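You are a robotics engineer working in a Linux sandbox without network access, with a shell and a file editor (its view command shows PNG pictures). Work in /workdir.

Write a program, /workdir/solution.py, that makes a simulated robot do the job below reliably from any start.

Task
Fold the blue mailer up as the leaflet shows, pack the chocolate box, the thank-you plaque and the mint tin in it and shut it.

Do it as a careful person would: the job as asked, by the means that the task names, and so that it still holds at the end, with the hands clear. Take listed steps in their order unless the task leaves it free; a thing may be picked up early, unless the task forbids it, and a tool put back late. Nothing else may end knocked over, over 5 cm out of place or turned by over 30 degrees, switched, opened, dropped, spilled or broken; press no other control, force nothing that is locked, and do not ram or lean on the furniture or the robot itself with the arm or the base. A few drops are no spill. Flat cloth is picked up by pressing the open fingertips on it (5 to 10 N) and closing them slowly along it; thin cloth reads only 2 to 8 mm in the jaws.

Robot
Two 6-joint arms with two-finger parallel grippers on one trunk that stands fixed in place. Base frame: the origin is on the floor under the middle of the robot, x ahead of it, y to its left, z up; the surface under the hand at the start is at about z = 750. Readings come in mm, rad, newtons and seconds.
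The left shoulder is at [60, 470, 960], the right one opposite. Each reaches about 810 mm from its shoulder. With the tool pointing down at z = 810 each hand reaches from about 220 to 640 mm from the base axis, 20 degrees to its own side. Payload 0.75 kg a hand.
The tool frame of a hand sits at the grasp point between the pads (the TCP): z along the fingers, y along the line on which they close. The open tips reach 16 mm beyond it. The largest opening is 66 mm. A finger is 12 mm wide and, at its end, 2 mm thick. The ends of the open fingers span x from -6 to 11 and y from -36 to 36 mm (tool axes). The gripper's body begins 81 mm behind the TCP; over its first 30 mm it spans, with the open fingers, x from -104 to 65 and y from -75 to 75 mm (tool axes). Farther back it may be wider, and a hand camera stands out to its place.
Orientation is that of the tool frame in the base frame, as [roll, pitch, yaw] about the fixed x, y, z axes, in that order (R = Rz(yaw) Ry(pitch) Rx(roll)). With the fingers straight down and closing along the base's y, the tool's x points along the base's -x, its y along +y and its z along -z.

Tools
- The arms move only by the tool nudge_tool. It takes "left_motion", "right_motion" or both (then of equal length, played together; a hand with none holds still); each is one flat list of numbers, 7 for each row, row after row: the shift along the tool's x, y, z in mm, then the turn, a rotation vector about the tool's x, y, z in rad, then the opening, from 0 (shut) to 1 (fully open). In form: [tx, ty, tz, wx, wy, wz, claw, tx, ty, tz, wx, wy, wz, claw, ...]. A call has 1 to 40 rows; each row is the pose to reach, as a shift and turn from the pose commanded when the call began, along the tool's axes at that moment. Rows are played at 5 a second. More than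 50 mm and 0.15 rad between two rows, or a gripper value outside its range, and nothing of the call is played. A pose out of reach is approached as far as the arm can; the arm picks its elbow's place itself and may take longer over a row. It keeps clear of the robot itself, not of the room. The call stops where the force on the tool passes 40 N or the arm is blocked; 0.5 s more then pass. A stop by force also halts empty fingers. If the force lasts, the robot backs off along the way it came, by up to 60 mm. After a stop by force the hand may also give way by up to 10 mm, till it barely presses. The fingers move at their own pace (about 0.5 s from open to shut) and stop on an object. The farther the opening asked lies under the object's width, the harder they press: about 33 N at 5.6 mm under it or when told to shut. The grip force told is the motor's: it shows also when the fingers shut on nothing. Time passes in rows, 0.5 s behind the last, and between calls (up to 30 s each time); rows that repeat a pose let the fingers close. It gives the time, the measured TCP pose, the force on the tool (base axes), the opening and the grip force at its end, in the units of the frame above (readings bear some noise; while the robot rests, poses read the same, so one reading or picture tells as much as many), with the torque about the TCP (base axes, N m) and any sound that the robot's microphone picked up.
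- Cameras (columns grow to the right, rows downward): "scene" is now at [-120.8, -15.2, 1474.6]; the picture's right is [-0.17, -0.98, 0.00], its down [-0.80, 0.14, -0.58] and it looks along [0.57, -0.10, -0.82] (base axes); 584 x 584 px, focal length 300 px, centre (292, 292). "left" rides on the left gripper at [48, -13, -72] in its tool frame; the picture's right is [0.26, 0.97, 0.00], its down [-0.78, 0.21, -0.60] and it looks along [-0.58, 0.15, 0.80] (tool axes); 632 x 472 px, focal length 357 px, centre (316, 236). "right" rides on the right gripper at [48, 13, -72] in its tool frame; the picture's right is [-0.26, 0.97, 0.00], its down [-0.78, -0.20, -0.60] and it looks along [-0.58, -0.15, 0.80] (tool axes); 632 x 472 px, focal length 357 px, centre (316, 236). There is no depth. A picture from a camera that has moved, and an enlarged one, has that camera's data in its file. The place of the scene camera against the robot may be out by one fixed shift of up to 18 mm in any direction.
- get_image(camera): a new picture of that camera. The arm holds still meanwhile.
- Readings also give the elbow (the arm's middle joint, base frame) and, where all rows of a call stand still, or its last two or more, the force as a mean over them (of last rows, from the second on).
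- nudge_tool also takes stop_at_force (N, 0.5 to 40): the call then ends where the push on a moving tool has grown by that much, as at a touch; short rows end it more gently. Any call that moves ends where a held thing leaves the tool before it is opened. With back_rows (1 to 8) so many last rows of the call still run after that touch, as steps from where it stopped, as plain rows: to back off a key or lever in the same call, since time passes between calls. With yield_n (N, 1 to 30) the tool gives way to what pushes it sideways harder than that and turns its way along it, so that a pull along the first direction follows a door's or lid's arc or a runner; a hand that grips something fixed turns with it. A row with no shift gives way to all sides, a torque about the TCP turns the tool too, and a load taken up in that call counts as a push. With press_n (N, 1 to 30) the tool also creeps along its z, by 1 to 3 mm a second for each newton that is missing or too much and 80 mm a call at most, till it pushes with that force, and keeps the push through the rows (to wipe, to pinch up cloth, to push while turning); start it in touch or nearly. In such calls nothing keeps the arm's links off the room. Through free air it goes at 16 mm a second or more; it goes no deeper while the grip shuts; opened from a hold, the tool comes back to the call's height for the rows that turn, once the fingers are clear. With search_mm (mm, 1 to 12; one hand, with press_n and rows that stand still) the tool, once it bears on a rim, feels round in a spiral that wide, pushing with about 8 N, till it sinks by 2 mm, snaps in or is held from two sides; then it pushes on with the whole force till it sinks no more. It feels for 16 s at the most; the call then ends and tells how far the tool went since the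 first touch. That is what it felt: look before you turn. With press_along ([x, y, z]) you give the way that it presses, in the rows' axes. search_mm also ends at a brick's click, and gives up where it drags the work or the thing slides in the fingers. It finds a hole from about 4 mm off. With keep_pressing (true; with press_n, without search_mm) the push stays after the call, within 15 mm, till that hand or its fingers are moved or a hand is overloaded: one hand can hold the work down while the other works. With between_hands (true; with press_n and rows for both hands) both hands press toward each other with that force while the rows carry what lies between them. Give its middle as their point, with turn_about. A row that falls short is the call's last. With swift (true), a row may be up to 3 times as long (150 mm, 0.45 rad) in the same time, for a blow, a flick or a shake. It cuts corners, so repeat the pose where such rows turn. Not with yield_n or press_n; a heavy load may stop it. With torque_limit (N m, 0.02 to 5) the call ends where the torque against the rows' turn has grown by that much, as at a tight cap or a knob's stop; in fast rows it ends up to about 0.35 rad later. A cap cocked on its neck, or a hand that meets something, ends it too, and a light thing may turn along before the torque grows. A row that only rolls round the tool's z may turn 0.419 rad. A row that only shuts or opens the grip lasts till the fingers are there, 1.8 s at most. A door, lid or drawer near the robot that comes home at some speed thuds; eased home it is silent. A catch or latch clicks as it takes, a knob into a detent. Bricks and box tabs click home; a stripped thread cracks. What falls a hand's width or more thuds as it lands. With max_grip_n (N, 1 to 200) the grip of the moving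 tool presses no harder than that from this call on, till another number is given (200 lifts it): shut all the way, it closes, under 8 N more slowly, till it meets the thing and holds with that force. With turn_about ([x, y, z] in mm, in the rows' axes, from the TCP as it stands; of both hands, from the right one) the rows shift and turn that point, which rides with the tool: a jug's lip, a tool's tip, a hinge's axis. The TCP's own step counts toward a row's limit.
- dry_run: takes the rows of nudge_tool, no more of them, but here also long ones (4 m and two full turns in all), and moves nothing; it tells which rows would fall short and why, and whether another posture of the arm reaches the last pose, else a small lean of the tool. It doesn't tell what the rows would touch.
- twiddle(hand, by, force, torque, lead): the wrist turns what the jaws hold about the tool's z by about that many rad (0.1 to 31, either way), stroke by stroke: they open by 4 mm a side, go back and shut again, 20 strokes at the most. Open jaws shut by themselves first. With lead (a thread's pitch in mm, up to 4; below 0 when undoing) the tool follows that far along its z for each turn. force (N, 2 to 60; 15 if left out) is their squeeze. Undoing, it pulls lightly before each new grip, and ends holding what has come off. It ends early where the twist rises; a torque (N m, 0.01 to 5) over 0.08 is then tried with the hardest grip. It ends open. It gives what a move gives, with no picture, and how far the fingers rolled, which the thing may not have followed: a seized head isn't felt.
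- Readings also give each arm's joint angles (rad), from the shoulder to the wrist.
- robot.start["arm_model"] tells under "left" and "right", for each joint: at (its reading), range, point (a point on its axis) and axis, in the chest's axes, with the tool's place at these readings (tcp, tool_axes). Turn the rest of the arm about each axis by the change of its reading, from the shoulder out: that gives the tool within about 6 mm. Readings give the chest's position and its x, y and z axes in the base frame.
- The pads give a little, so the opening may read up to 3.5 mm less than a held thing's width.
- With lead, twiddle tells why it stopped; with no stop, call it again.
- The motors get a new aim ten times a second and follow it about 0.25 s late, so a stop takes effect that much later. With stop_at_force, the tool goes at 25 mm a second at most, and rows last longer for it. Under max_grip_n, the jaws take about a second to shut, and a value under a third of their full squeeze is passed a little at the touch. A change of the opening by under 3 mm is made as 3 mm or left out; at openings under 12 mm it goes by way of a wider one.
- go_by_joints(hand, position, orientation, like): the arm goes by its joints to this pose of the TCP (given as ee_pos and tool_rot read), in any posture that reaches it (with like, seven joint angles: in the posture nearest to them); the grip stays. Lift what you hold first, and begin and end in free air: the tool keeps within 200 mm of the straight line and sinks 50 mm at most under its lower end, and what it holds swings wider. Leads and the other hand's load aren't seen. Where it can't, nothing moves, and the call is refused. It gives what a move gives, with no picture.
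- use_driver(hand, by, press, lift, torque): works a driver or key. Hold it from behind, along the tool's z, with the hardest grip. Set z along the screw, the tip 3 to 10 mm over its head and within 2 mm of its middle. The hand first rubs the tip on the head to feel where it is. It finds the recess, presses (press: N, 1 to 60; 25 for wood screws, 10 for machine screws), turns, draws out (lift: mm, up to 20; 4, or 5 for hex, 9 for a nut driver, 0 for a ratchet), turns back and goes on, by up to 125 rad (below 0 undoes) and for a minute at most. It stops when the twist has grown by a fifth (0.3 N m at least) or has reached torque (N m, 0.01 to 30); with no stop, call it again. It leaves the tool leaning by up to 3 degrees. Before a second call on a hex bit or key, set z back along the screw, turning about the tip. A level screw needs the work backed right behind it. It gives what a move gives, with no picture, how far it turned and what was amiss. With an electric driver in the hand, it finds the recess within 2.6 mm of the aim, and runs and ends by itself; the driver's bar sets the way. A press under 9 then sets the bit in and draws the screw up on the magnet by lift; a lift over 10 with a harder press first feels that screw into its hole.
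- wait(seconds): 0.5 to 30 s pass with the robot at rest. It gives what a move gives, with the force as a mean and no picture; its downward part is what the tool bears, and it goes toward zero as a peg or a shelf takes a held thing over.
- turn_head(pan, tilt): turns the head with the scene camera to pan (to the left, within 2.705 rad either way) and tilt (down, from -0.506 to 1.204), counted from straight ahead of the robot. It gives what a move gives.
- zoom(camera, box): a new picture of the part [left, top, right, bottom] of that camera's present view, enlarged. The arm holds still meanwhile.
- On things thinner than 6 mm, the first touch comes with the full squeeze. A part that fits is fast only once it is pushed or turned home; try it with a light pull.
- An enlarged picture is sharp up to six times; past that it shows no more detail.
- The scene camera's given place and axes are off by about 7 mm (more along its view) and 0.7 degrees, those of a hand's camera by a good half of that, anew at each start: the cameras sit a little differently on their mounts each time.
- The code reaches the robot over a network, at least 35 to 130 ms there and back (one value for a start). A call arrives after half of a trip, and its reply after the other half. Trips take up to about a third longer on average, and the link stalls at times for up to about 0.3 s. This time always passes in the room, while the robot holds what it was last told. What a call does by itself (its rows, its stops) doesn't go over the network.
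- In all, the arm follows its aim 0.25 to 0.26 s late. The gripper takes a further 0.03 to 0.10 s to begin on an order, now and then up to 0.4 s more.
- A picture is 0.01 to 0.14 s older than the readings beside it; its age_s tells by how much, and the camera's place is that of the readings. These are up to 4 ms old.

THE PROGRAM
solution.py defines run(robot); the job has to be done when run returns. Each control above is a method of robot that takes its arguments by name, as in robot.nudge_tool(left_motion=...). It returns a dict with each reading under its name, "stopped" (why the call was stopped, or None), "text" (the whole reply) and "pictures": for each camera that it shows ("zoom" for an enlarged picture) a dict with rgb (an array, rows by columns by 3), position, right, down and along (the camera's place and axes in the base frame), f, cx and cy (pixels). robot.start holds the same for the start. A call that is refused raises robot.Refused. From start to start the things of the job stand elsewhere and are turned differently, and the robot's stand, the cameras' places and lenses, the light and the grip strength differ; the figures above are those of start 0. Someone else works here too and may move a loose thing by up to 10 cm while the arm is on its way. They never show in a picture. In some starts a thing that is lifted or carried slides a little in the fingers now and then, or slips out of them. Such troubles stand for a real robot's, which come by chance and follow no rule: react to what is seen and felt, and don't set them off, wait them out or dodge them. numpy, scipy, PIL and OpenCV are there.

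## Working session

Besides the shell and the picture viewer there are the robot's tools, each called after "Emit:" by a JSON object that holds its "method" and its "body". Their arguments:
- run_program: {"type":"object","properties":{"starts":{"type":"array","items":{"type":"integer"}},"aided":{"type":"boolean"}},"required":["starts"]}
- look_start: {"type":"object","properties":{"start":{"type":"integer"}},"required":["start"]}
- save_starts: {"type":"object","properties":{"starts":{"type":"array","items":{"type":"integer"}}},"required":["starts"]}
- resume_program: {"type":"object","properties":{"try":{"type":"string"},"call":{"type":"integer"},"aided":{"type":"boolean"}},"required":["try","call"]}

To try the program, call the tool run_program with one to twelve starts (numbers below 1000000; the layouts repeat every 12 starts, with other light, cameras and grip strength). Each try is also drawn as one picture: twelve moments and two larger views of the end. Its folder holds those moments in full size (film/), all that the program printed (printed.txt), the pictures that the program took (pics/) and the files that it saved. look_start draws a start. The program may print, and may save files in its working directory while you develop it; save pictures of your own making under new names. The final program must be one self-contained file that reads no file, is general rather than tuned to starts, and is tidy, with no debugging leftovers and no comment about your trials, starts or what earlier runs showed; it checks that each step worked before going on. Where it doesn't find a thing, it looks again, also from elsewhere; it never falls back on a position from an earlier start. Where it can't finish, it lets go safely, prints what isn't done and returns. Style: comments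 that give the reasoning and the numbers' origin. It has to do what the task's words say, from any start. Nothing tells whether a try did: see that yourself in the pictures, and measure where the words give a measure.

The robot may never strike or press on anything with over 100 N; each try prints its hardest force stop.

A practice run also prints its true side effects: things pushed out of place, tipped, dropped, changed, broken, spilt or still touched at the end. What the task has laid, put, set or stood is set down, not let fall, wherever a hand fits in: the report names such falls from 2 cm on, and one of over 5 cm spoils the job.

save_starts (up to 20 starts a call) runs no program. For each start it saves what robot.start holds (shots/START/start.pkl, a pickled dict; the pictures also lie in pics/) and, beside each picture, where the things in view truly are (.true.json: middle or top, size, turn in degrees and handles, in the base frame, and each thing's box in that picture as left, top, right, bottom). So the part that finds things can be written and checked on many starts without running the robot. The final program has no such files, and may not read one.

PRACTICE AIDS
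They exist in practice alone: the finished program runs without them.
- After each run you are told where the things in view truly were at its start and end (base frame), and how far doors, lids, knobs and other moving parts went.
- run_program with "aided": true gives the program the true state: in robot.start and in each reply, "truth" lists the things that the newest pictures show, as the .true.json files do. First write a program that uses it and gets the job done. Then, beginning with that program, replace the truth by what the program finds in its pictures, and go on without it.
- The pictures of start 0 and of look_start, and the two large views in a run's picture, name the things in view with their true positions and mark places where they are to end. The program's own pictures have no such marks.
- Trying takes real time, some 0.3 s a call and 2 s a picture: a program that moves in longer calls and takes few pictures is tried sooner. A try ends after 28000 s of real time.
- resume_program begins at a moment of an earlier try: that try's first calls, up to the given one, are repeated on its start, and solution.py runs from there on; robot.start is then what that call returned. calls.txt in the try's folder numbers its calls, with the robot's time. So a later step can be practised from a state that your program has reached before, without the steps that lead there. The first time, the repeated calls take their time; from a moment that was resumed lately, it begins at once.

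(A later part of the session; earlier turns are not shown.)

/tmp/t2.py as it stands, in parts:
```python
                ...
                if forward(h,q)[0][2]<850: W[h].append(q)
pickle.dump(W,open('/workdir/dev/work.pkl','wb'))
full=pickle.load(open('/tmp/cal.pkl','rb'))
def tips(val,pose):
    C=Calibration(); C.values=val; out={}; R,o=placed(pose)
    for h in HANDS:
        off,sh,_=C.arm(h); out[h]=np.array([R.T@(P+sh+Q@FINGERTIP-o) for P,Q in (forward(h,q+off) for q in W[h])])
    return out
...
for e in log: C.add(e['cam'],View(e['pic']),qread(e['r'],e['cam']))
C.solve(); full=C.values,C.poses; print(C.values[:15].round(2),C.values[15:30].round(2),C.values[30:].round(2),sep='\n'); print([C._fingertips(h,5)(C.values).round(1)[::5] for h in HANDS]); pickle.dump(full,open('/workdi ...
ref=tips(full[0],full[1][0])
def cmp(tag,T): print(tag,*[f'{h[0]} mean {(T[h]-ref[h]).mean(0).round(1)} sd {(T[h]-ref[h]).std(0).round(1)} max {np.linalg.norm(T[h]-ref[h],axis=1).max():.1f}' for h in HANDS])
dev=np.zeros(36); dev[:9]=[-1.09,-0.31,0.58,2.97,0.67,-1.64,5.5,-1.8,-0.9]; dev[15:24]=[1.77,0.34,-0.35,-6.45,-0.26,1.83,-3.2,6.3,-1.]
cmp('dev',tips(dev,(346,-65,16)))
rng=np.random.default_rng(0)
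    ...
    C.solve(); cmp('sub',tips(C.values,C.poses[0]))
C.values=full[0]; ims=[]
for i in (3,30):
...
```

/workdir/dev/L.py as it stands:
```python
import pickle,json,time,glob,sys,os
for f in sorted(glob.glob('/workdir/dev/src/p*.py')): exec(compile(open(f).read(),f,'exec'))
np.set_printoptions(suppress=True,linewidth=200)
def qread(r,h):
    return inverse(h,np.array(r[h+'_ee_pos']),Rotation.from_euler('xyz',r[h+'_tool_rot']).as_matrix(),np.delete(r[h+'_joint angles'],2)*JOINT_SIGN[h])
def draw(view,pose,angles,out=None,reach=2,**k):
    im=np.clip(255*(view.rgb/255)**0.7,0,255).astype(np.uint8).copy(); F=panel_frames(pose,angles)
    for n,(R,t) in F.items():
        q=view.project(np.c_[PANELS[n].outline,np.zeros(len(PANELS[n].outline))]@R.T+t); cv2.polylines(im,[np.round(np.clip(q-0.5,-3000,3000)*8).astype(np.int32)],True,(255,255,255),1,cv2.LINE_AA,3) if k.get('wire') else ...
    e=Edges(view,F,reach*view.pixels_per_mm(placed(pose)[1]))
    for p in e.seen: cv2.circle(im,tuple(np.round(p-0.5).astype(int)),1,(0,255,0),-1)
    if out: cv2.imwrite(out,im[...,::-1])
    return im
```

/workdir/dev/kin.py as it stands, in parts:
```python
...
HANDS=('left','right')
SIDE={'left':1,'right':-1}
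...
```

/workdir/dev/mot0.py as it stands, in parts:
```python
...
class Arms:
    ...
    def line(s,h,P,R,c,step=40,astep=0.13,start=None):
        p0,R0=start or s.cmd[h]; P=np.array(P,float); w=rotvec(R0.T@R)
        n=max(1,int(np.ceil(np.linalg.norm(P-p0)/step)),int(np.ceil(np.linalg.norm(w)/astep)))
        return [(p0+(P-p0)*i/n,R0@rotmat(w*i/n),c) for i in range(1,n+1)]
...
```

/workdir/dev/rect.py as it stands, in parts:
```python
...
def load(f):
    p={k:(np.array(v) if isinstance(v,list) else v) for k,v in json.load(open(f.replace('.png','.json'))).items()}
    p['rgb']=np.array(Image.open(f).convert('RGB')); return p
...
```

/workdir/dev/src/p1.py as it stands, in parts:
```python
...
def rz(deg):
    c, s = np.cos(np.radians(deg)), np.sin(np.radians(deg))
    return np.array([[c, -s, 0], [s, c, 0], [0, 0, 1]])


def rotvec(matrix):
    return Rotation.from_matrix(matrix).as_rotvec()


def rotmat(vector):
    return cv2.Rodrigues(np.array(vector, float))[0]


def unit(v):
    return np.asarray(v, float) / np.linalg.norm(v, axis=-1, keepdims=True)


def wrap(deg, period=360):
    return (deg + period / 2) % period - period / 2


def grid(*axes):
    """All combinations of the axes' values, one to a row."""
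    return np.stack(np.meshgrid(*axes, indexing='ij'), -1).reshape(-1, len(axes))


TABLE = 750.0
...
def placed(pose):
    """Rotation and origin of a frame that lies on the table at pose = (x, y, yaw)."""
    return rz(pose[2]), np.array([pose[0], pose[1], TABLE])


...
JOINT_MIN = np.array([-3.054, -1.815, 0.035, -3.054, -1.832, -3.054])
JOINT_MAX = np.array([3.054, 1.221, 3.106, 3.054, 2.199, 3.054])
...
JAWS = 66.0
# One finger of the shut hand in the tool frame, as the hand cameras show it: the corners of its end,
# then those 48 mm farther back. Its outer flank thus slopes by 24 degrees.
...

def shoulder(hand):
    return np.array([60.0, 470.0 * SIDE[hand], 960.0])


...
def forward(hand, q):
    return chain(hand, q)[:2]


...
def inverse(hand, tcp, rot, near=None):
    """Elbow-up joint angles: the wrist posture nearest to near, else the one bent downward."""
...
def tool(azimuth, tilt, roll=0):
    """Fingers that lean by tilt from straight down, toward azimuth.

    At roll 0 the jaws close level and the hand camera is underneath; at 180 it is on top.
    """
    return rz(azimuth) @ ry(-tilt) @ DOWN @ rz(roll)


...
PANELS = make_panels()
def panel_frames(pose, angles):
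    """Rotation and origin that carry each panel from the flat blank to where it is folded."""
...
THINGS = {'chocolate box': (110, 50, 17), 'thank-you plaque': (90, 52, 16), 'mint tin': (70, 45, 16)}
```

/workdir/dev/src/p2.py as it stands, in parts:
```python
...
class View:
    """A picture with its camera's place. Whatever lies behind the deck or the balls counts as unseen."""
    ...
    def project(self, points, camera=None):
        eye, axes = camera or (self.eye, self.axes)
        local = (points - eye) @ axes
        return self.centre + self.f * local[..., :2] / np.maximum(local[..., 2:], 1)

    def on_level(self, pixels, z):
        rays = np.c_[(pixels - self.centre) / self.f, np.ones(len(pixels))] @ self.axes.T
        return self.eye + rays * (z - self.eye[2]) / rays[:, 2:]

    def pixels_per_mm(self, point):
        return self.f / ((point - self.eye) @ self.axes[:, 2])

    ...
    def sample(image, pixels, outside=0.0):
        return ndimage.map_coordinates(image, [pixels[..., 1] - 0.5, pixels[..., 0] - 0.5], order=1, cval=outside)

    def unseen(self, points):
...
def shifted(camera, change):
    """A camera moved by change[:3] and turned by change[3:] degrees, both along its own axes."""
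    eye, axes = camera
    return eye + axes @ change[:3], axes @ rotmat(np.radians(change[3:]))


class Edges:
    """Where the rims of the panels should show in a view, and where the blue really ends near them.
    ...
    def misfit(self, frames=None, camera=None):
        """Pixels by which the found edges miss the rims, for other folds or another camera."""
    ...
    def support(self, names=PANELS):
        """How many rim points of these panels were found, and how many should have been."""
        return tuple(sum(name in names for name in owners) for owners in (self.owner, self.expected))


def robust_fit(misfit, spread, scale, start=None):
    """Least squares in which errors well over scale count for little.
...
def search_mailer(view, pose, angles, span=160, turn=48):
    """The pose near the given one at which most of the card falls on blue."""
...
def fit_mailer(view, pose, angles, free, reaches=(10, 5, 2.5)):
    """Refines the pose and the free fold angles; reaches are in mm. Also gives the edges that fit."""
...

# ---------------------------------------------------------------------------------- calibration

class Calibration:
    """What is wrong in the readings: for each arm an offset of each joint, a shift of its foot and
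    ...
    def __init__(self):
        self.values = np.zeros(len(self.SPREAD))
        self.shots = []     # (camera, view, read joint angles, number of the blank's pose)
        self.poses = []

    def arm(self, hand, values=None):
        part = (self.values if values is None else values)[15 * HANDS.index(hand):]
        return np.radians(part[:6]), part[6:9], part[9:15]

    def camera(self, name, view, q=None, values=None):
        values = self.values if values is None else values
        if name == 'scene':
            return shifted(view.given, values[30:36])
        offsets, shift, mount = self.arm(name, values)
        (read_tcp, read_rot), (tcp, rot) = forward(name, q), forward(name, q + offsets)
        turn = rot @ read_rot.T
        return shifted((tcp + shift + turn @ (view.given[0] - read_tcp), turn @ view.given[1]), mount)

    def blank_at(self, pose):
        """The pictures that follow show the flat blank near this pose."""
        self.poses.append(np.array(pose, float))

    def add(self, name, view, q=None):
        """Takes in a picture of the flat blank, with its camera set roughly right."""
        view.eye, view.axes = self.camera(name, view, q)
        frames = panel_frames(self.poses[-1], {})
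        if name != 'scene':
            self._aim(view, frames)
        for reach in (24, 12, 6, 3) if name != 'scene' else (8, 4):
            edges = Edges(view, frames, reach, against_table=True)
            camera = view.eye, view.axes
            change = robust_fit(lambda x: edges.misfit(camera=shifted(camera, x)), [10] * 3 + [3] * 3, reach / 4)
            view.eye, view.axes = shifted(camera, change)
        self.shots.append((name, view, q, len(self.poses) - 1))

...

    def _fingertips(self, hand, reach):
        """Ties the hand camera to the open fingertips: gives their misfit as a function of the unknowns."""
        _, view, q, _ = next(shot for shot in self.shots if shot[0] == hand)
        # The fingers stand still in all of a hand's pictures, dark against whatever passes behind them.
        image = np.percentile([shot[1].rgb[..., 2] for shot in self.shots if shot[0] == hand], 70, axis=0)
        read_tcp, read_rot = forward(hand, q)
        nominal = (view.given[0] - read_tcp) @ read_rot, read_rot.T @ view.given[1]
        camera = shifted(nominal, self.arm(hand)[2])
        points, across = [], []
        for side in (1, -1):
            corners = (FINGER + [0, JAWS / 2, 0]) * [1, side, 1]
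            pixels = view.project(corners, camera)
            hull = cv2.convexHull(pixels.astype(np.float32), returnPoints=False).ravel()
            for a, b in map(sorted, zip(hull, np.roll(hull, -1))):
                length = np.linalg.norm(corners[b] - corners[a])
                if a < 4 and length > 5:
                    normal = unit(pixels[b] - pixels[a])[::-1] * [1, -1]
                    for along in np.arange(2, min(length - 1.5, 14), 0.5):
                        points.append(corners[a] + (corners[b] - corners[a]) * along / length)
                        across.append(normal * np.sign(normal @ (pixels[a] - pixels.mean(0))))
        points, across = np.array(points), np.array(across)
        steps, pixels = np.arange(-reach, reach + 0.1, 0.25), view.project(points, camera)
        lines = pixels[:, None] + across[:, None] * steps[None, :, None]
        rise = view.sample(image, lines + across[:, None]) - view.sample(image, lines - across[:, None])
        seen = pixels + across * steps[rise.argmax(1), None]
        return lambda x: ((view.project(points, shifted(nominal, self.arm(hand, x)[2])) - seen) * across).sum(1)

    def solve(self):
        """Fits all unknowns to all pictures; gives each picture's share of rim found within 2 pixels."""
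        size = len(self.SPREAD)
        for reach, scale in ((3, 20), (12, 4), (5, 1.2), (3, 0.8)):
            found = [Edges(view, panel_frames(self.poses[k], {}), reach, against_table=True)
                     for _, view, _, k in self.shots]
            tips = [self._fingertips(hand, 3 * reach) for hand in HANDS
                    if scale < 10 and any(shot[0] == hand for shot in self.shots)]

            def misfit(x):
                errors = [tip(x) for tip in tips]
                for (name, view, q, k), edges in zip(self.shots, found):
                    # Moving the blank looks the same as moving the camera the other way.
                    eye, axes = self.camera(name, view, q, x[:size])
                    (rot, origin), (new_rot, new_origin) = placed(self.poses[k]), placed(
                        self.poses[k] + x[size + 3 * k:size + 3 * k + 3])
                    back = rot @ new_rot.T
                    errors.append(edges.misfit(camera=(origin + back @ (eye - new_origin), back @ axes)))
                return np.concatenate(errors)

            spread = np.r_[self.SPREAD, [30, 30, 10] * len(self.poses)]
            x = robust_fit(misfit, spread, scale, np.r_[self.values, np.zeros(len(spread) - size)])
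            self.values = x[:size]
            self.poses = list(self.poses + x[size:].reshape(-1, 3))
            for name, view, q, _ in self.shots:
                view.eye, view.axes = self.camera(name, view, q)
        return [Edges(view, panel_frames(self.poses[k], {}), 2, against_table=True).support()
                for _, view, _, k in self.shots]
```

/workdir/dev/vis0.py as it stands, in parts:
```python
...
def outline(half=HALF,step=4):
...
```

View /tmp/m.png

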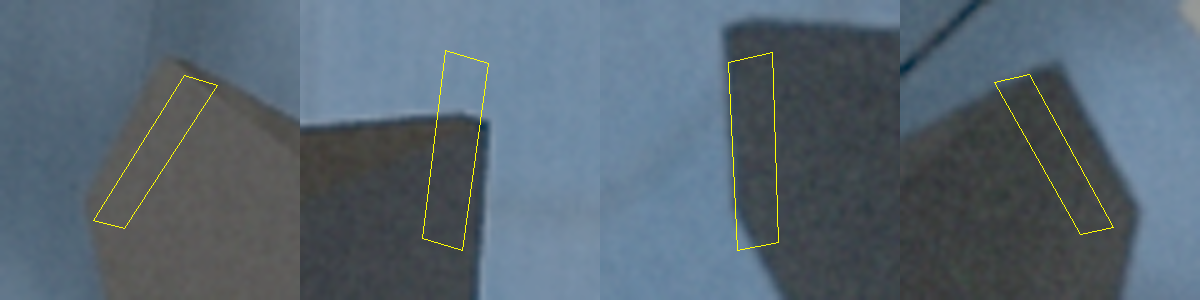

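```bash
cd /workdir; cat > /tmp/t3.py <<'E'
exec(open('/workdir/dev/L.py').read())
log=[e for e in pickle.load(open('/workdir/runs/005_start2/log.pkl','rb')) if e['kind']=='pic']
C=Calibration(); C.values=pickle.load(open('/tmp/cal.pkl','rb'))[0]; ims=[]
for h in HANDS:
    E=[e for e in log if e['cam']==h]; e=E[0]; q=qread(e['r'],h); v=View(e['pic']); v.eye,v.axes=C.camera(h,v,q); off,sh,_=C.arm(h); P,R=forward(h,q+off)
    img=np.percentile([e['pic']['rgb'][...,2] for e in E],70,axis=0)
    for sg in (1,-1):
        X=((FINGER+[0,33,0])*[1,sg,1])@R.T+P+sh; p=v.project(X); c=p[:4].mean(0).astype(int)
        im=cv2.cvtColor(cv2.resize(np.clip(1.6*img[c[1]-50:c[1]+60,c[0]-55:c[0]+55],0,255).astype(np.uint8),None,fx=3,fy=3,interpolation=cv2.INTER_CUBIC),cv2.COLOR_GRAY2RGB)
        g=lambda i:tuple(np.round((p[i]-c+[55,50])*3).astype(int))
        for a,b in ((0,1),(1,3),(3,2),(2,0),(0,4),(1,5),(2,6),(3,7)): cv2.line(im,g(a),g(b),(255,255,0) if b<4 else [(255,0,0),(0,255,0),(0,128,255),(255,0,255)][a],1)
        ims.append(im)
cv2.imwrite('/tmp/m.png',np.hstack(ims)[...,::-1])
E
python3 /tmp/t3.py
```

```text
(no output)
```

View /tmp/m.png

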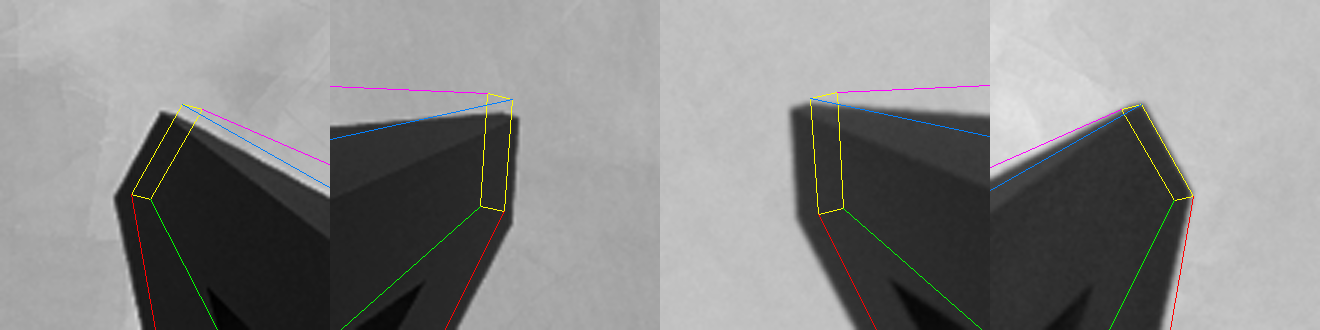

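```bash
cd /workdir; cat > /tmp/t4.py <<'E'
exec(open('/workdir/dev/L.py').read())
log=[e for e in pickle.load(open('/workdir/runs/005_start2/log.pkl','rb')) if e['kind']=='pic']
def nom(p,r,h):
    v=View(p); P,R=forward(h,qread(r,h)); return np.r_[(v.given[0]-P)@R,np.degrees(rotvec(R.T@v.given[1]))].round(2),r[h+'_width']
for i in (0,1,2,3,26,27,30,31): e=log[i]; print(i,*nom(e['pic'],e['r'],e['cam']))
for k in (2,3,4,5):
    s=pickle.load(open(f'/workdir/shots/{k}/start.pkl','rb')); print(k,[nom(s['pictures'][h],s,h)[0] for h in HANDS])
log=[e for e in pickle.load(open('/workdir/runs/042_start2/log.pkl','rb')) if e['kind']=='pic']
print([(e['cam'],e['r']['time_s']) for e in log][:4])
E
python3 /tmp/t4.py; grep -n "get_image" runs/005_start2/calls.txt | head -3; sed -n 1,8p runs/005_start2/calls.txt
```

```text
0 [ 47.75 -12.99 -71.63 -30.99 -24.03  72.44] 66.0
1 [ 48.24 -13.17 -71.46 -31.04 -23.93  72.35] 66.0
2 [ 48.14 -12.47 -71.67 -31.11 -24.07  72.45] 66.0
3 [ 47.72 -12.85 -71.57 -31.02 -23.95  72.35] 66.0
26 [ 48.64  11.67 -72.07 -25.8  -33.44 100.85] 66.0
27 [ 47.98  14.05 -71.67 -25.55 -33.28 100.9 ] 66.0
30 [ 49.13  13.4  -71.67 -25.63 -33.39 100.9 ] 66.0
31 [ 48.67  12.19 -72.15 -25.72 -33.43 100.82] 66.0
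2 [array([ 48.01, -13.55, -71.6 , -31.11, -23.91,  72.48]), array([ 49.09,  13.36, -72.24, -25.51, -33.33, 100.84])]
3 [array([ 47.57, -13.1 , -71.61, -31.08, -24.05,  72.35]), array([ 50.  ,  13.11, -72.1 , -25.65, -33.51, 100.74])]
4 [array([ 48.88, -13.01, -71.56, -31.09, -24.06,  72.39]), array([ 47.72,  13.93, -72.3 , -25.61, -33.43, 100.78])]
5 [array([ 48.1 , -13.24, -71.71, -31.16, -24.02,  72.41]), array([ 48.79,  14.  , -72.12, -25.69, -33.44, 100.71])]
[('right', 84.1), ('scene', 97.9), ('scene', 102.2), ('scene', 103.9)]
3:3 6.7 s get_image
5:5 9.3 s get_image
7:7 13.0 s get_image
1 2.8 s nudge_tool
2 6.6 s nudge_tool
3 6.7 s get_image
4 9.3 s nudge_tool
5 9.3 s get_image
6 12.9 s nudge_tool
7 13.0 s get_image
8 16.8 s nudge_tool
```

```bash
cd /workdir; cat > /tmp/t4.py <<'E'
exec(open('/workdir/dev/L.py').read())
def stats(E,tag):
  for h in HANDS:
    A=[];B=[];Dd=[];T=[]
    for p,r in [(p,r) for c,p,r in E if c==h]:
        v=View(p); qj=np.delete(r[h+'_joint angles'],2)*JOINT_SIGN[h]; P,R=forward(h,qread(r,h)); Pj,Rj=forward(h,qj)
        A.append(np.r_[(v.given[0]-P)@R,np.degrees(rotvec(R.T@v.given[1]))]); B.append(np.r_[(v.given[0]-Pj)@Rj,np.degrees(rotvec(Rj.T@v.given[1]))]); Dd.append(np.r_[(P-Pj),np.degrees(rotvec(Rj.T@R))])
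    if A:
        for n,X in (('cam-ee',A),('cam-fk',B),('ee-fk',Dd)): print(tag,h,len(A),n,np.mean(X,0).round(2),np.std(X,0).round(2))
log=[e for e in pickle.load(open('/workdir/runs/005_start2/log.pkl','rb')) if e['kind']=='pic']
stats([(e['cam'],e['pic'],e['r']) for e in log],'005')
S=[pickle.load(open(f'/workdir/shots/{k}/start.pkl','rb')) for k in range(12)]
stats([(h,s['pictures'][h],s) for s in S for h in HANDS],'starts')
E
python3 /tmp/t4.py
```

```text
005 left 26 cam-ee [ 48.03 -12.8  -71.62 -31.09 -23.99  72.41] [0.3  0.28 0.2  0.07 0.07 0.04]
005 left 26 cam-fk [ 48.02 -12.86 -71.5  -31.12 -24.01  72.34] [0.34 0.38 0.33 0.09 0.09 0.05]
005 left 26 ee-fk [-0.11 -0.06 -0.09  0.01 -0.04 -0.05] [0.28 0.31 0.29 0.07 0.07 0.05]
005 right 26 cam-ee [ 48.37  13.05 -71.96 -25.66 -33.35 100.85] [0.69 0.63 0.37 0.08 0.09 0.05]
005 right 26 cam-fk [ 48.31  13.15 -71.85 -25.68 -33.4  100.87] [0.74 0.64 0.4  0.08 0.09 0.06]
005 right 26 ee-fk [-0.    0.04 -0.07  0.01 -0.04  0.03] [0.21 0.25 0.36 0.06 0.05 0.06]
starts left 12 cam-ee [ 48.24 -13.06 -71.63 -31.12 -24.    72.41] [0.55 0.27 0.11 0.05 0.05 0.05]
starts left 12 cam-fk [ 48.27 -13.19 -71.45 -31.16 -24.    72.37] [0.58 0.34 0.39 0.08 0.06 0.09]
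starts left 12 ee-fk [-0.   -0.07 -0.15 -0.02 -0.03 -0.04] [0.32 0.25 0.39 0.08 0.04 0.06]
starts right 12 cam-ee [ 48.64  13.36 -72.15 -25.65 -33.39 100.76] [0.98 0.64 0.14 0.08 0.06 0.06]
starts right 12 cam-fk [ 48.7   13.36 -72.04 -25.68 -33.42 100.79] [0.99 0.59 0.34 0.11 0.06 0.06]
starts right 12 ee-fk [-0.03 -0.01 -0.09 -0.01 -0.03  0.03] [0.24 0.26 0.38 0.05 0.06 0.04]
```

```bash
cd /workdir; cat > /tmp/t4.py <<'E'
exec(open('/workdir/dev/L.py').read())
log=[e for e in pickle.load(open('/workdir/runs/005_start2/log.pkl','rb')) if e['kind']=='pic']
s=pickle.load(open('/workdir/shots/2/start.pkl','rb'))
Calibration._fingertips=lambda s,h,r:(lambda x:np.zeros(1))
ROT={'left':rotmat(np.radians([-31.1,-24,72.4])),'right':rotmat(np.radians([-25.65,-33.37,100.8]))}
for mode in ('given','rigid','rigidq'):
    C=Calibration(); C.blank_at((350.2,-62.3,15.6)); C.add('scene',View(s['pictures']['scene']))
    for e in log:
        h=e['cam']; v=View(e['pic']); q=qread(e['r'],h) if mode!='rigidq' else np.delete(e['r'][h+'_joint angles'],2)*JOINT_SIGN[h]; P,R=forward(h,q)
        if mode!='given': v.given=(P+R@[48,-13*SIDE[h],-72],R@ROT[h])
        C.add(h,v,q)
    C.solve(); print(mode,C.values[:15].round(2),C.values[15:30].round(2),sep='\n')
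    r=[np.median(np.abs(Edges(v,panel_frames(C.poses[0],{}),3,against_table=True).offset)) for _,v,_,_ in C.shots]; print(np.mean(r[1:27]),np.mean(r[27:]))
    if mode=='rigid': pickle.dump((C.values,C.poses),open('/tmp/cal.pkl','wb'))
    if mode=='given':
        for h in HANDS:
            D=[]
            for n,v,q,_ in C.shots:
                if n==h:
                    ed=Edges(v,panel_frames(C.poses[0],{}),3,against_table=True); cam=v.eye,v.axes
                    D.append(robust_fit(lambda x:ed.misfit(camera=shifted(cam,x)),[3]*3+[1]*3,0.8))
            print(h,'free camera sd',np.std(D,0).round(2))
E
python3 /tmp/t4.py
```

```text
given
[-0.74 -0.11  0.33  3.05  0.77 -1.38  2.58 -3.45  0.04 -1.46  0.86  4.19  0.15 -0.14 -0.25]
[ 1.87  0.26 -0.39 -6.43 -0.26  1.39 -1.2   4.25 -0.85  2.79  0.07  7.16 -0.05 -0.42  0.22]
0.32564753066158114 0.27472193601729267
left free camera sd [0.59 0.63 0.66 0.1  0.09 0.06]
right free camera sd [0.52 0.8  0.6  0.15 0.08 0.08]
rigid
[-0.73 -0.11  0.34  3.    0.8  -1.52  2.85 -4.09 -0.69 -1.11  0.89  3.72  0.13 -0.18 -0.16]
[ 1.89  0.41 -0.44 -6.42 -0.23  1.74 -1.36  5.   -0.8   1.9   0.38  6.28 -0.05 -0.13 -0.06]
0.3216928217640843 0.278724581065773
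rigidq
[-0.79 -0.05  0.38  3.06  0.78 -1.63  2.63 -3.85  0.05 -1.31  0.68  3.64  0.03 -0.19 -0.18]
[ 1.94  0.37 -0.43 -6.39 -0.21  1.83 -1.52  5.14 -1.12  2.2   0.39  6.18 -0.09 -0.17 -0.1 ]
0.38783491415859295 0.35081605454674336
```

```bash
cd /workdir; cat > /tmp/t3.py <<'E'
exec(open('/workdir/dev/L.py').read())
log=[e for e in pickle.load(open('/workdir/runs/005_start2/log.pkl','rb')) if e['kind']=='pic']
C=Calibration(); C.values=pickle.load(open('/tmp/cal.pkl','rb'))[0]
ROT={'left':rotmat(np.radians([-31.1,-24,72.4])),'right':rotmat(np.radians([-25.65,-33.37,100.8]))}
V={};I={}
for h in HANDS:
    E=[e for e in log if e['cam']==h]; V[h]=View(E[0]['pic']); I[h]=np.percentile([View(e['pic']).rgb[...,2] for e in E],70,axis=0)
x0=np.array([-1.4,8.6,15.4,33,2,-21,4,14,23.5]+[0]*6,float); sp=np.array([2,2,0.3,0.5,1,10,10,10,10]+[0.7]*6)
def segs(x,sg):
    lo,hi,z,w,t,ax,ay,bx,by=x[:9]
    S=np.array([[(lo,w,z),(hi,w,z)],[(lo,w,z),(ax,w+ay,-33)],[(hi,w+t,z),(bx,w+by,-33)]])*[1,sg,1]
    return [S[0,0]+np.linspace(.2,.8,12)[:,None]*(S[0,1]-S[0,0])]+[S[k,0]+np.linspace(.04,.25,16)[:,None]*(S[k,1]-S[k,0]) for k in (1,2)]
def cam(x,h): return shifted((np.array([48,-13*SIDE[h],-72.]),ROT[h]),C.arm(h)[2]+np.r_[x[9+3*HANDS.index(h):][:3],0,0,0])
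x=x0.copy()
for reach in (12,6,3):
    M=[]
    for h in HANDS:
        for sg in (1,-1):
            S=segs(x,sg); mid=V[h].project(np.concatenate(S),cam(x,h)).mean(0)
            for k,P in enumerate(S):
                p=V[h].project(P,cam(x,h)); n=unit(p[-1]-p[0])[::-1]*[1,-1]; n*=np.sign(n@(p.mean(0)-mid)); st=np.arange(-reach,reach,.1); L=p[:,None]+n*st[None,:,None]
                M.append((h,sg,k,p+n*st[(View.sample(I[h],L+n)-View.sample(I[h],L-n)).argmax(1),None],n))
    mis=lambda d:np.concatenate([(V[h].project(segs(x0+d,sg)[k],cam(x0+d,h))-e)@n for h,sg,k,e,n in M])
    x=x0+robust_fit(mis,sp,reach/3,x-x0); print(x.round(2),np.sqrt((mis(x-x0)**2).mean()))
E
python3 /tmp/t3.py
```

```text
[ -1.97   7.71  15.45  32.46   1.87 -18.85   4.03  16.97  23.88  -0.22  -0.26  -0.45   0.08   0.22   0.09] 0.2855671492626241
[ -2.05   7.65  15.45  32.44   1.8  -18.12   3.93  17.6   22.06  -0.21  -0.25  -0.48   0.07   0.22   0.1 ] 0.251357557513557
[ -2.06   7.65  15.45  32.43   1.74 -17.96   3.94  17.81  21.72  -0.21  -0.23  -0.51   0.06   0.21   0.13] 0.24822753494598535
```

```bash
cd /workdir; python3 - <<'E'
p='/workdir/dev/src/p2.py'; s=open(p).read()
a=s.index('    def _fingertips('); b=s.index('    def solve(self):')
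s=s[:a]+'''    def _fingertips(self, hand, reach):
        """Ties a hand camera to its open fingertips: gives their misfit as a function of the unknowns."""
        views = [view for name, view, _, _ in self.shots if name == hand]
        # The fingers stand still in all of a hand's pictures, dark against whatever passes behind them.
        image, view = np.percentile([view.rgb[..., 2] for view in views], 70, axis=0), views[0]
        camera = shifted(self.mounts[hand], self.arm(hand)[2])
        points, across = [], []
        for side in (1, -1):
            lines = [np.linspace(a, b, 14) * [1, side, 1] for a, b in FINGER_EDGES]
            middle = view.project(np.concatenate(lines), camera).mean(0)
            for line in lines:
                first, last = view.project(line[[0, -1]], camera)
                normal = unit(last - first)[::-1] * [1, -1]
                points.extend(line)
                across.extend([normal * np.sign(normal @ (first - middle))] * len(line))
        points, across = np.array(points), np.array(across)
        steps, pixels = np.arange(-reach, reach + 0.1, 0.2), view.project(points, camera)
        lines = pixels[:, None] + across[:, None] * steps[None, :, None]
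        rise = view.sample(image, lines + across[:, None]) - view.sample(image, lines - across[:, None])
        seen = pixels + across * steps[rise.argmax(1), None]
        return lambda x: ((view.project(points, shifted(self.mounts[hand], self.arm(hand, x)[2])) - seen)
                          * across).sum(1)

'''+s[b:]
s=s.replace('''        (read_tcp, read_rot), (tcp, rot) = forward(name, q), forward(name, q + offsets)
        turn = rot @ read_rot.T
        return shifted((tcp + shift + turn @ (view.given[0] - read_tcp), turn @ view.given[1]), mount)
''','''        (tcp, rot), (eye, axes) = forward(name, q + offsets), self.mounts[name]
        return shifted((tcp + shift + rot @ eye, rot @ axes), mount)
''')
s=s.replace('''        self.poses = []
''','''        self.poses = []     # where the blank lay
        self.mounts = {}    # each hand camera's given place and axes in its tool frame
''')
s=s.replace('''        view.eye, view.axes = self.camera(name, view, q)
        frames = panel_frames(self.poses[-1], {})
''','''        if name != 'scene':
            tcp, rot = forward(name, q)
            self.mounts.setdefault(name, ((view.given[0] - tcp) @ rot, rot.T @ view.given[1]))
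        view.eye, view.axes = self.camera(name, view, q)
        frames = panel_frames(self.poses[-1], {})
''')
s=s.replace('''            tips = [self._fingertips(hand, 3 * reach) for hand in HANDS
                    if scale < 10 and any(shot[0] == hand for shot in self.shots)]
''','''            tips = [self._fingertips(hand, reach + 2) for hand in self.mounts if scale < 10]
''')
open(p,'w').write(s)
p='/workdir/dev/src/p1.py'; s=open(p).read()
a=s.index('# One finger of the shut hand'); b=s.index('def shoulder(')
s=s[:a]+'''# The fingers in the tool frame, measured in the hand cameras' pictures: the end of the shut pair, and
# three edges near the end of an open one. A finger's outer flank slopes by 22 degrees.
FINGERTIP = np.array([2.8, 0, 15.4])
FINGER_EDGES = (((-0.1, 32.4, 15.4), (5.7, 32.4, 15.4)),
                ((-2.7, 32.6, 13.5), (-6.0, 33.4, 3.3)),
                ((8.1, 35.0, 13.5), (10.2, 39.2, 3.3)))


'''+s[b:]
open(p,'w').write(s)
s=open('/tmp/t2.py').read()
s=s.replace("cmp('dev',tips(dev,(346,-65,16)))","FINGERTIP[0]=3.6; cmp('dev',tips(dev,(346,-65,16))); FINGERTIP[0]=2.8").replace("print([C._fingertips(h,5)(C.values).round(1)[::5] for h in HANDS])","print([C._fingertips(h,5)(C.values).std().round(2) for h in HANDS])")
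s=s[:s.index('C.values=full[0]; ims')]
open('/tmp/t2.py','w').write(s)
E
python3 /tmp/t2.py
cat > /tmp/t5.py <<'E'
exec(open('/workdir/dev/L.py').read())
W=pickle.load(open('/workdir/dev/work.pkl','rb'))
ROT={'left':rotmat(np.radians([-31.1,-24,72.4])),'right':rotmat(np.radians([-25.65,-33.37,100.8]))}
LAY=[(266,-38,-1),(282,7,5),(346,-65,16),(313,-18,-33),(343,-31,33),(316,-68,-35),(323,10,18)]
C=Calibration(); C.mounts={h:(np.array([48,-13*SIDE[h],-72.]),ROT[h]) for h in HANDS}
s=pickle.load(open('/workdir/shots/2/start.pkl','rb')); v=View(s['pictures']['left'])
log=[e for e in pickle.load(open('/workdir/runs/005_start2/log.pkl','rb')) if e['kind']=='pic']
FM={h:np.percentile([e['pic']['rgb'][...,2] for e in log if e['cam']==h],70,axis=0)<60 for h in HANDS}
GP=np.array([[0,0,15],[0,36,15],[0,-36,15],[0,75,-72],[0,-75,-72],[-108,0,-93],[-108,0,-135],[60,0,-75],[0,0,-200]])
def info(h,c,lay):
    sg=SIDE[h]; R=tool(-sg*c[3],c[4],-sg*c[5]); P=np.array([c[0],sg*c[1]-30,TABLE+c[2]])
    try: q=inverse(h,P,R)
    except Trouble: return None
    G=GP@R.T+P
    if (q<JOINT_MIN+.25).any() or (q>JOINT_MAX-.25).any() or q[4]<0.4 or q[2]<0.5 or abs(q[3])>1.6 or G[:,2].min()<815 or G[:,0].max()>570 or ((G[:,0]<215)&(G[:,2]<890)).any(): return None
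    F=panel_frames(lay,{}); X=[];N=[]
    for n,(r,o) in F.items(): p=PANELS[n]; X.append((p.rim@r.T+o)[p.cut]); N.append((p.outward@r.T)[p.cut])
    X=np.concatenate(X)[::3]; N=np.concatenate(N)[::3]; v.eye,v.axes=C.camera(h,v,q); px=v.project(X)
    ok=(px>30).all(1)&(px<[602,442]).all(1)&~v.unseen(X)&((X-v.eye)@v.axes[:,2]>30); ok[ok]=~FM[h][px[ok,1].astype(int),px[ok,0].astype(int)]
    if ok.sum()<55: return None
    X=X[ok]; px=px[ok]; t=unit(v.project(X+np.cross(N[ok],[0,0,1]))-px); n=t[:,::-1]*[1,-1]; k=15*HANDS.index(h)
    J=np.array([((v.project(X,C.camera(h,v,q,np.eye(36)[k+i]*.01))-px)*n).sum(1)*100 for i in range(15)]).T
    Jc=J[:,9:]; S=np.eye(len(X))*0.6**2+Jc@np.diag([.6]*3+[.1]*3)**2@Jc.T
    return J.T@np.linalg.solve(S,J),q
rng=np.random.default_rng(0); cand=[]
t=time.time()
while time.time()-t<200:
    c=(rng.integers(24,53)*10,rng.integers(-8,26)*10,rng.integers(7,22)*10,rng.integers(0,19)*10,rng.integers(0,8)*10,rng.integers(-6,7)*30)
    I=[]
    for h in HANDS:
        for lay in LAY:
            r=info(h,c,lay)
            if r is None: break
            I.append(r)
        if r is None: break
    else: cand.append((c,[i[0] for i in I],I[0][1],I[-1][1]))
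print(len(cand))
T={}
for h in HANDS:
    qs=W[h][::4]; f=lambda x:np.concatenate([(lambda P,Q:P+x[6:9]+Q@FINGERTIP)(*forward(h,q+np.radians(x[:6]))) for q in qs]); J=np.array([(f(np.eye(15)[i]*.01)-f(np.zeros(15)))*100 for i in range(15)]).T; T[h]=J.T@J/len(qs)
P0=np.diag(1/np.array([2,1.5,1.5,5,2,3]+[6]*3+[.4]*3+[.3]*3)**2)
def cost(sel): return np.mean([np.sqrt(np.trace(np.linalg.solve(P0+sum(cand[i][1][k] for i in sel),T[HANDS[k//len(LAY)]]))) for k in range(2*len(LAY))])
sel=[]
for n in range(10): sel.append(min((i for i in range(len(cand)) if i not in sel),key=lambda i:cost(sel+[i]))); print(n,round(cost(sel),2),end='; ')
print()
for i in sorted(sel,key=lambda i:cand[i][2][5]): print(tuple(int(a) for a in cand[i][0]),cand[i][2].round(2),cand[i][3].round(2))
E
python3 /tmp/t5.py
```

```text
[-0.73 -0.09  0.34  3.01  0.81 -1.71  2.9  -4.05 -0.61 -1.08  0.68  3.02  0.02 -0.17 -0.03]
[ 1.92  0.37 -0.42 -6.42 -0.23  1.71 -1.29  5.03 -0.95  3.43  0.74  6.57  0.1  -0.19 -0.13]
[ 3.32  1.58 -7.06 -0.07 -0.2  -0.5 ]
[np.float64(0.55), np.float64(0.28)]
dev l mean [0.3 0.4 0.3] sd [0.5 0.7 0.2] max 2.5 r mean [-0.6  0.3 -0.3] sd [0.5 0.6 0.3] max 1.6
sub l mean [ 0.4 -0.4 -0.3] sd [0.1 0.1 0.1] max 0.9 r mean [-0.1  0.1  0.1] sd [0.2 0.1 0.1] max 0.7
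sub l mean [ 0.3 -0.2 -0.3] sd [0.2 0.2 0.2] max 1.1 r mean [-0.3  0.2 -0.5] sd [0.1 0.1 0.1] max 0.8
sub l mean [ 0.2 -0.1 -0.6] sd [0.1 0.1 0.1] max 0.8 r mean [-0.1  0.2  0.1] sd [0.1 0.1 0.1] max 0.4
sub l mean [-0.1  0.2  0.1] sd [0.1 0.1 0.1] max 0.5 r mean [-0.1 -0.2  0. ] sd [0.2 0.2 0.1] max 0.5
5841
0 4.0; 1 1.43; 2 0.96; 3 0.8; 4 0.71; 5 0.64; 6 0.6; 7 0.56; 8 0.53; 9 0.5; 
(500, 170, 120, 110, 70, -120) [-0.3   0.91  1.22 -1.25  1.43 -2.07] [0.18 0.86 1.32 1.19 1.5  1.99]
(240, -50, 100, 0, 0, 30) [-1.25  0.96  0.71  0.    1.46 -1.78] [1.22 0.7  1.21 0.   1.23 1.74]
(470, 250, 160, 100, 70, 180) [-0.15  0.6   1.67 -1.28  1.37 -0.89] [0.01 0.59 1.7  1.2  1.46 0.84]
(240, 170, 190, 10, 70, -120) [-1.59  0.18  2.3   1.47  1.2  -0.34] [ 1.59  0.04  2.51 -1.5   1.2   0.42]
(250, 210, 190, 100, 30, 90) [-0.75 -0.12  2.22 -0.6   0.83 -0.2 ] [ 0.57 -0.24  2.34  0.62  0.92  0.04]
(370, 210, 100, 160, 60, 60) [-0.45  0.88  1.23 -0.7   1.83  1.4 ] [ 0.35  0.81  1.38  0.61  1.82 -1.52]
(450, 140, 90, 80, 10, -60) [-0.7   0.66  1.34 -0.13  1.01  1.8 ] [ 0.61  0.55  1.54  0.15  0.93 -1.92]
(240, -60, 180, 0, 70, 120) [-1.58  0.92  0.97  1.23  1.47  2.31] [ 1.59  0.71  1.39 -1.26  1.41 -2.11]
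(430, 240, 80, 140, 50, 0) [-0.32  0.82  1.32 -0.71  1.56  2.34] [ 0.21  0.78  1.41  0.65  1.59 -2.45]
(320, 240, 80, 90, 50, 0) [-0.39  0.31  2.37 -1.54  0.79  2.53] [ 0.18  0.28  2.44  1.39  0.87 -2.58]
```

```bash
cd /workdir; python3 - <<'E'
s=open('/tmp/t5.py').read()
s=s.replace("c=(rng.integers(24,53)*10,rng.integers(-8,26)*10,rng.integers(7,22)*10,rng.integers(0,19)*10,rng.integers(0,8)*10,rng.integers(-6,7)*30)","c=(rng.integers(28,50)*10,rng.integers(0,24)*10,rng.integers(9,21)*10,rng.integers(3,15)*10,rng.integers(0,7)*10,rng.integers(-6,7)*30)").replace("sg*c[1]-30","sg*c[1]").replace("<200:","<100:").replace("G[:,0]<215)&(G[:,2]<890","G[:,0]<215)&(G[:,2]<920").replace("<815","<822").replace(">570",">550")
s=s[:s.index('for i in sorted(sel')]+'''
import itertools
park=inverse('left',np.array([300,430,1000.]),tool(0,0))
def low(a,b):
    m=[]
    for t in np.linspace(0,1,12):
        P,R=forward('left',a+(b-a)*t); G=GP@R.T+P; m.append(min(G[:,2].min()-750,610-G[:,0].max(),np.maximum(G[:,0]-168,G[:,2]-833).min()))
    return min(m)
Q=[cand[i][2] for i in sel]+[park]; Dm=np.array([[np.abs((a-b)*[3,3,3,1,1,1]).max()+(9 if low(a,b)<55 else 0) for b in Q] for a in Q])
best=min((sum(Dm[a,b] for a,b in zip((10,)+p,p+(10,))),p) for p in (tuple(rng.permutation(10)) for _ in range(200000)))
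print(best[0]); prev=park
for k in best[1]: print(tuple(int(a) for a in cand[sel[k]][0]),Q[k].round(2),round(low(prev,Q[k]))); prev=Q[k]
print(low(prev,park))
'''
open('/tmp/t5.py','w').write(s)
E
python3 /tmp/t5.py
```

```text
2824
0 3.93; 1 1.56; 2 1.05; 3 0.86; 4 0.76; 5 0.69; 6 0.64; 7 0.6; 8 0.57; 9 0.54; 
23.783206463411105
(460, 220, 110, 120, 60, -120) [-0.2   0.77  1.42 -0.97  1.5  -1.94] 63
(490, 200, 120, 80, 60, -90) [-0.24  0.54  1.84 -1.46  0.92 -2.48] 63
(320, 170, 190, 30, 50, -120) [-1.05 -0.1   2.38  1.43  0.4   0.32] 60
(310, 30, 180, 30, 50, 150) [-1.26  0.27  1.92  1.21  0.58  1.99] 81
(440, 130, 100, 100, 20, -60) [-0.61  0.57  1.49 -0.39  0.96  2.39] 74
(490, 80, 140, 100, 0, -90) [-0.74  0.97  0.58  0.    1.6   2.58] 61
(340, 0, 170, 40, 0, 30) [-1.03  0.75  0.89  0.    1.51 -0.86] 61
(390, 230, 150, 140, 60, 90) [-0.27  0.65  1.5  -0.81  1.71  0.8 ] 61
(380, 200, 110, 120, 60, 120) [-0.29  0.59  1.79 -1.04  1.35  0.29] 60
(350, 200, 100, 70, 40, 30) [-0.55  0.17  2.34 -1.45  0.42  1.47] 71
76.93915637885789
```

```bash
cd /workdir; cat > /tmp/t.py <<'E'
exec(open('/workdir/dev/L.py').read())
ims=[]
for i in range(12):
    s=pickle.load(open(f'/workdir/shots/{i}/start.pkl','rb')); v=View(s['pictures']['scene'])
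    T=json.load(open(f'/workdir/shots/{i}/pics/000_scene.true.json')); T=T if isinstance(T,list) else T.get('things',T); g={t['name']:t for t in T}
    pts=v.project(grid(np.arange(230,600,20),np.arange(-450,450,20),[750])); c=np.stack([v.sample(v.rgb[...,k],pts) for k in range(3)],1); tab=np.median(c[(c[:,0]>0.7*c[:,2])&(c.sum(1)>150)],0); out=[]; col=[]
    for n in THINGS:
        p=v.project(np.array(g[n]['centre'],float)).astype(int); patch=s['pictures']['scene']['rgb'][p[1]-22:p[1]+22,p[0]-30:p[0]+30]; col.append(cv2.resize(patch,None,fx=2,fy=2))
        q=v.rgb[p[1]-14:p[1]+14,p[0]-22:p[0]+22].reshape(-1,3)/tab; ch=q/q.sum(1,keepdims=True); d={'c':ch[:,0]-ch[:,1],'t':ch[:,0]-ch[:,2],'m':ch[:,1]-ch[:,0]}[n[0]]
        k=np.argsort(d)[-60:]; out.append(np.median(q[k],0).round(2))
    ims.append(np.vstack(col)); print(i,tab.round(),*out,[g[n].get('size') for n in THINGS] if i<2 else '',g['blue mailer']['centre'][2])
cv2.imwrite('/tmp/m.png',np.hstack(ims)[...,::-1])
E
python3 /tmp/t.py
```

```text
0 [122. 126. 129.] [0.89 0.27 0.29] [0.58 0.4  0.26] [0.42 0.79 0.57] [[110.0, 50.0, 17.0], [90.0, 52.0, 16.0], [70.0, 45.0, 16.0]] 751.0
1 [158. 147. 135.] [0.87 0.27 0.27] [0.78 0.54 0.35] [0.57 1.   0.74] [[110.0, 50.0, 17.0], [90.0, 52.0, 16.0], [70.0, 45.0, 16.0]] 751.0
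2 [138. 135. 126.] [0.53 0.16 0.17] [0.78 0.54 0.35] [0.33 0.63 0.44]  751.0
3 [140. 133. 117.] [0.55 0.16 0.17] [0.26 0.17 0.09] [0.38 0.71 0.5 ]  751.0
4 [138. 133. 125.] [0.88 0.3  0.3 ] [0.44 0.3  0.17] [0.5  0.89 0.65]  751.0
5 [134. 130. 126.] [0.9  0.28 0.3 ] [0.43 0.29 0.17] [0.38 0.7  0.5 ]  751.0
6 [126. 116. 107.] [0.89 0.28 0.27] [0.56 0.39 0.23] [0.4  0.72 0.51]  751.0
7 [149. 148. 143.] [0.46 0.12 0.13] [0.35 0.22 0.13] [0.36 0.67 0.46]  751.0
8 [127. 126. 119.] [0.89 0.27 0.29] [0.44 0.29 0.17] [0.41 0.77 0.55]  751.0
9 [153. 144. 135.] [0.43 0.12 0.13] [0.29 0.19 0.1 ] [0.24 0.51 0.33]  751.0
10 [172. 164. 156.] [0.74 0.22 0.24] [0.45 0.3  0.18] [0.59 1.07 0.77]  751.0
11 [126. 124. 118.] [0.42 0.1  0.1 ] [0.77 0.53 0.33] [0.21 0.41 0.27]  751.0
```

View /tmp/m.png

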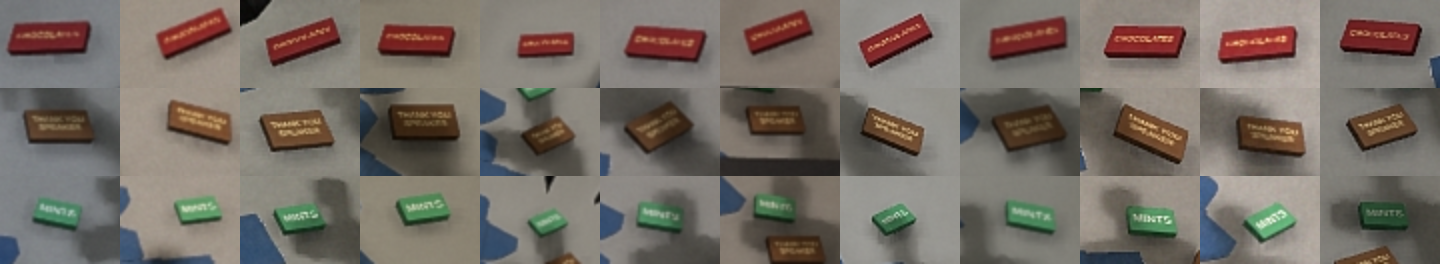

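```bash
cd /workdir; python3 - <<'E'
p='/workdir/dev/src/p2.py'; s=open(p).read()
s=s.replace('''# ---------------------------------------------------------------------------------- calibration
''','''def table_colour(view):
    """The grey table's colour, which carries the light's and the camera's cast."""
    spots = grid(np.arange(240, 560, 10), np.arange(-480, 480, 10), [TABLE])
    pixels = view.project(spots[~view.unseen(spots)])
    colours = np.stack([view.sample(view.rgb[..., k], pixels) for k in range(3)], 1)
    return np.median(colours[(colours[:, 0] > 0.7 * colours[:, 2]) & (colours.sum(1) > 150)], axis=0)


def thing_outline(view, name, grey):
    """The convex outline, in pixels, of the largest patch of a thing's colour over the table, or None."""
    logs = np.log(view.rgb / grey + 0.01)
    tint = np.stack([logs[..., 0] - logs[..., 1], logs[..., 1] - logs[..., 2]], -1)
    mask = np.linalg.norm(tint - TINTS[name], axis=-1) < 0.45 * np.linalg.norm(TINTS[name])
    mask = cv2.morphologyEx((mask & (view.rgb.max(2) > 15)).astype(np.uint8), cv2.MORPH_OPEN, np.ones((2, 2)))
    best = None
    for contour in cv2.findContours(mask, cv2.RETR_EXTERNAL, cv2.CHAIN_APPROX_NONE)[0]:
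        spot = view.on_level(contour[:, 0].mean(0, keepdims=True), TABLE + 15)[0]
        area = cv2.contourArea(contour) / view.pixels_per_mm(spot)**2
        if 150 < spot[0] < 750 and abs(spot[1]) < 620 and 400 < area < 12000 and (best is None or area > best[0]):
            best = area, cv2.convexHull(contour)[:, 0]
    return best and best[1].astype(float)


def fit_thing(view, name, outline, floor=0):
    """The pose of a thing that lies flat at height floor, and by how many mm its outline misses."""
    size = np.array(THINGS[name], float)
    corners = grid([-0.5, 0.5], [-0.5, 0.5], [0, 1]) * size + [0, 0, floor]
    ways = np.array([rz(a)[:2, 0] for a in range(0, 360, 5)])
    extent = (outline @ ways.T).max(0)
    middle = view.on_level(outline.mean(0, keepdims=True), TABLE + floor + size[2] / 2)[0]
    scale = view.pixels_per_mm(middle)

    def misfit(pose):
        rot, origin = placed(pose)
        return ((view.project(corners @ rot.T + origin) @ ways.T).max(0) - extent) / scale

    guess = min((np.r_[middle[:2], yaw] for yaw in range(0, 180, 10)), key=lambda pose: misfit(pose).std())
    pose = guess + robust_fit(lambda x: misfit(guess + x), [30, 30, 30], 3)
    return pose, np.sqrt(np.mean(misfit(pose)**2))


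# ---------------------------------------------------------------------------------- calibration
''')
open(p,'w').write(s)
p='/workdir/dev/src/p1.py'; s=open(p).read()
s+='''# Their colours against the table's grey, as log(red / green) and log(green / blue).
TINTS = {'chocolate box': (1.2, 0.0), 'thank-you plaque': (0.39, 0.48), 'mint tin': (-0.62, 0.35)}
'''
open(p,'w').write(s)
E
cat > /tmp/t.py <<'E'
exec(open('/workdir/dev/L.py').read())
for i in range(12):
    s=pickle.load(open(f'/workdir/shots/{i}/start.pkl','rb')); v=View(s['pictures']['scene'])
    T=json.load(open(f'/workdir/shots/{i}/pics/000_scene.true.json')); T=T if isinstance(T,list) else T.get('things',T); g={t['name']:t for t in T}
    pose=search_mailer(v,(320,-30,0),{}); pose,_,e=fit_mailer(v,pose,{},[],(14,8,4)); b=g['blue mailer']; tp=np.array([*b['centre'][:2],b['yaw']+90]); d0=pose-tp
    C=Calibration(); C.blank_at(tp); C.add('scene',v); out=[]
    for n in THINGS:
        o=thing_outline(v,n,table_colour(v)); p,err=fit_thing(v,n,o); out.append((np.r_[p[:2]-g[n]['centre'][:2],wrap(p[2]-g[n]['yaw'],180)].round().astype(int).tolist(),round(float(err),1)))
    print(i,d0.round(),e.support(),*out)
    if i==2:
        im=s['pictures']['scene']['rgb'].copy()
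        for y in (-700,-600,-500,500,600,700): cv2.polylines(im,[v.project(np.array([[200,y,750.],[800,y,750]])).astype(np.int32)],False,(255,255,0))
        for x in (600,700,800): cv2.polylines(im,[v.project(np.array([[x,-700,750.],[x,700,750]])).astype(np.int32)],False,(0,255,255))
        cv2.imwrite('/tmp/m.png',cv2.resize(im[180:420,:,::-1],None,fx=2,fy=2))
E
python3 /tmp/t.py
```

```text
0 [14.  9.  0.] (306, 352) ([2, 3, -11], 8.8) ([-5, 3, 11], 8.8) ([-10, -4, -5], 6.8)
1 [ 20. -26.  -0.] (329, 379) ([6, 3, 0], 8.9) ([7, -1, 2], 8.7) ([-7, 4, 2], 7.9)
2 [ 4.  2. -1.] (359, 428) ([-11, -3, 0], 9.3) ([-3, 4, 8], 7.0) ([-2, 0, 10], 5.0)
3 [13.  0.  1.] (321, 366) ([-3, -7, -9], 8.1) ([-1, -5, 1], 6.4) ([0, 5, -3], 7.3)
4 [ -1. -12.  -0.] (317, 367) ([10, -1, 3], 11.0) ([-13, 5, 12], 11.0) ([-11, 4, 10], 8.8)
5 [ 5. -3.  1.] (329, 383) ([2, 4, -9], 8.3) ([-8, 7, 9], 10.2) ([1, 3, 8], 6.9)
6 [29.  7. -0.] (312, 387) ([-4, -6, 3], 9.1) ([3, 1, 0], 7.3) ([3, 3, 2], 7.0)
7 [ 6. 12.  0.] (306, 338) ([1, -10, -10], 8.3) ([-3, 4, 11], 7.0) ([-9, 1, 10], 6.9)
8 [  9. -10.  -1.] (319, 392) ([-1, 5, -10], 8.8) ([-4, 3, 7], 7.9) ([5, 0, 3], 6.4)
9 [  1. -10.  -0.] (314, 356) ([1, 1, -8], 6.3) ([3, -3, 2], 6.3) ([2, 0, -1], 5.2)
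10 [-2. -6. -0.] (322, 357) ([5, 5, -2], 7.4) ([2, -7, 4], 8.3) ([-8, 5, 7], 7.7)
11 [12. -1. -0.] (342, 421) ([1, 1, 1], 6.6) ([-1, -7, 4], 7.1) ([-3, 2, 6], 5.4)
```

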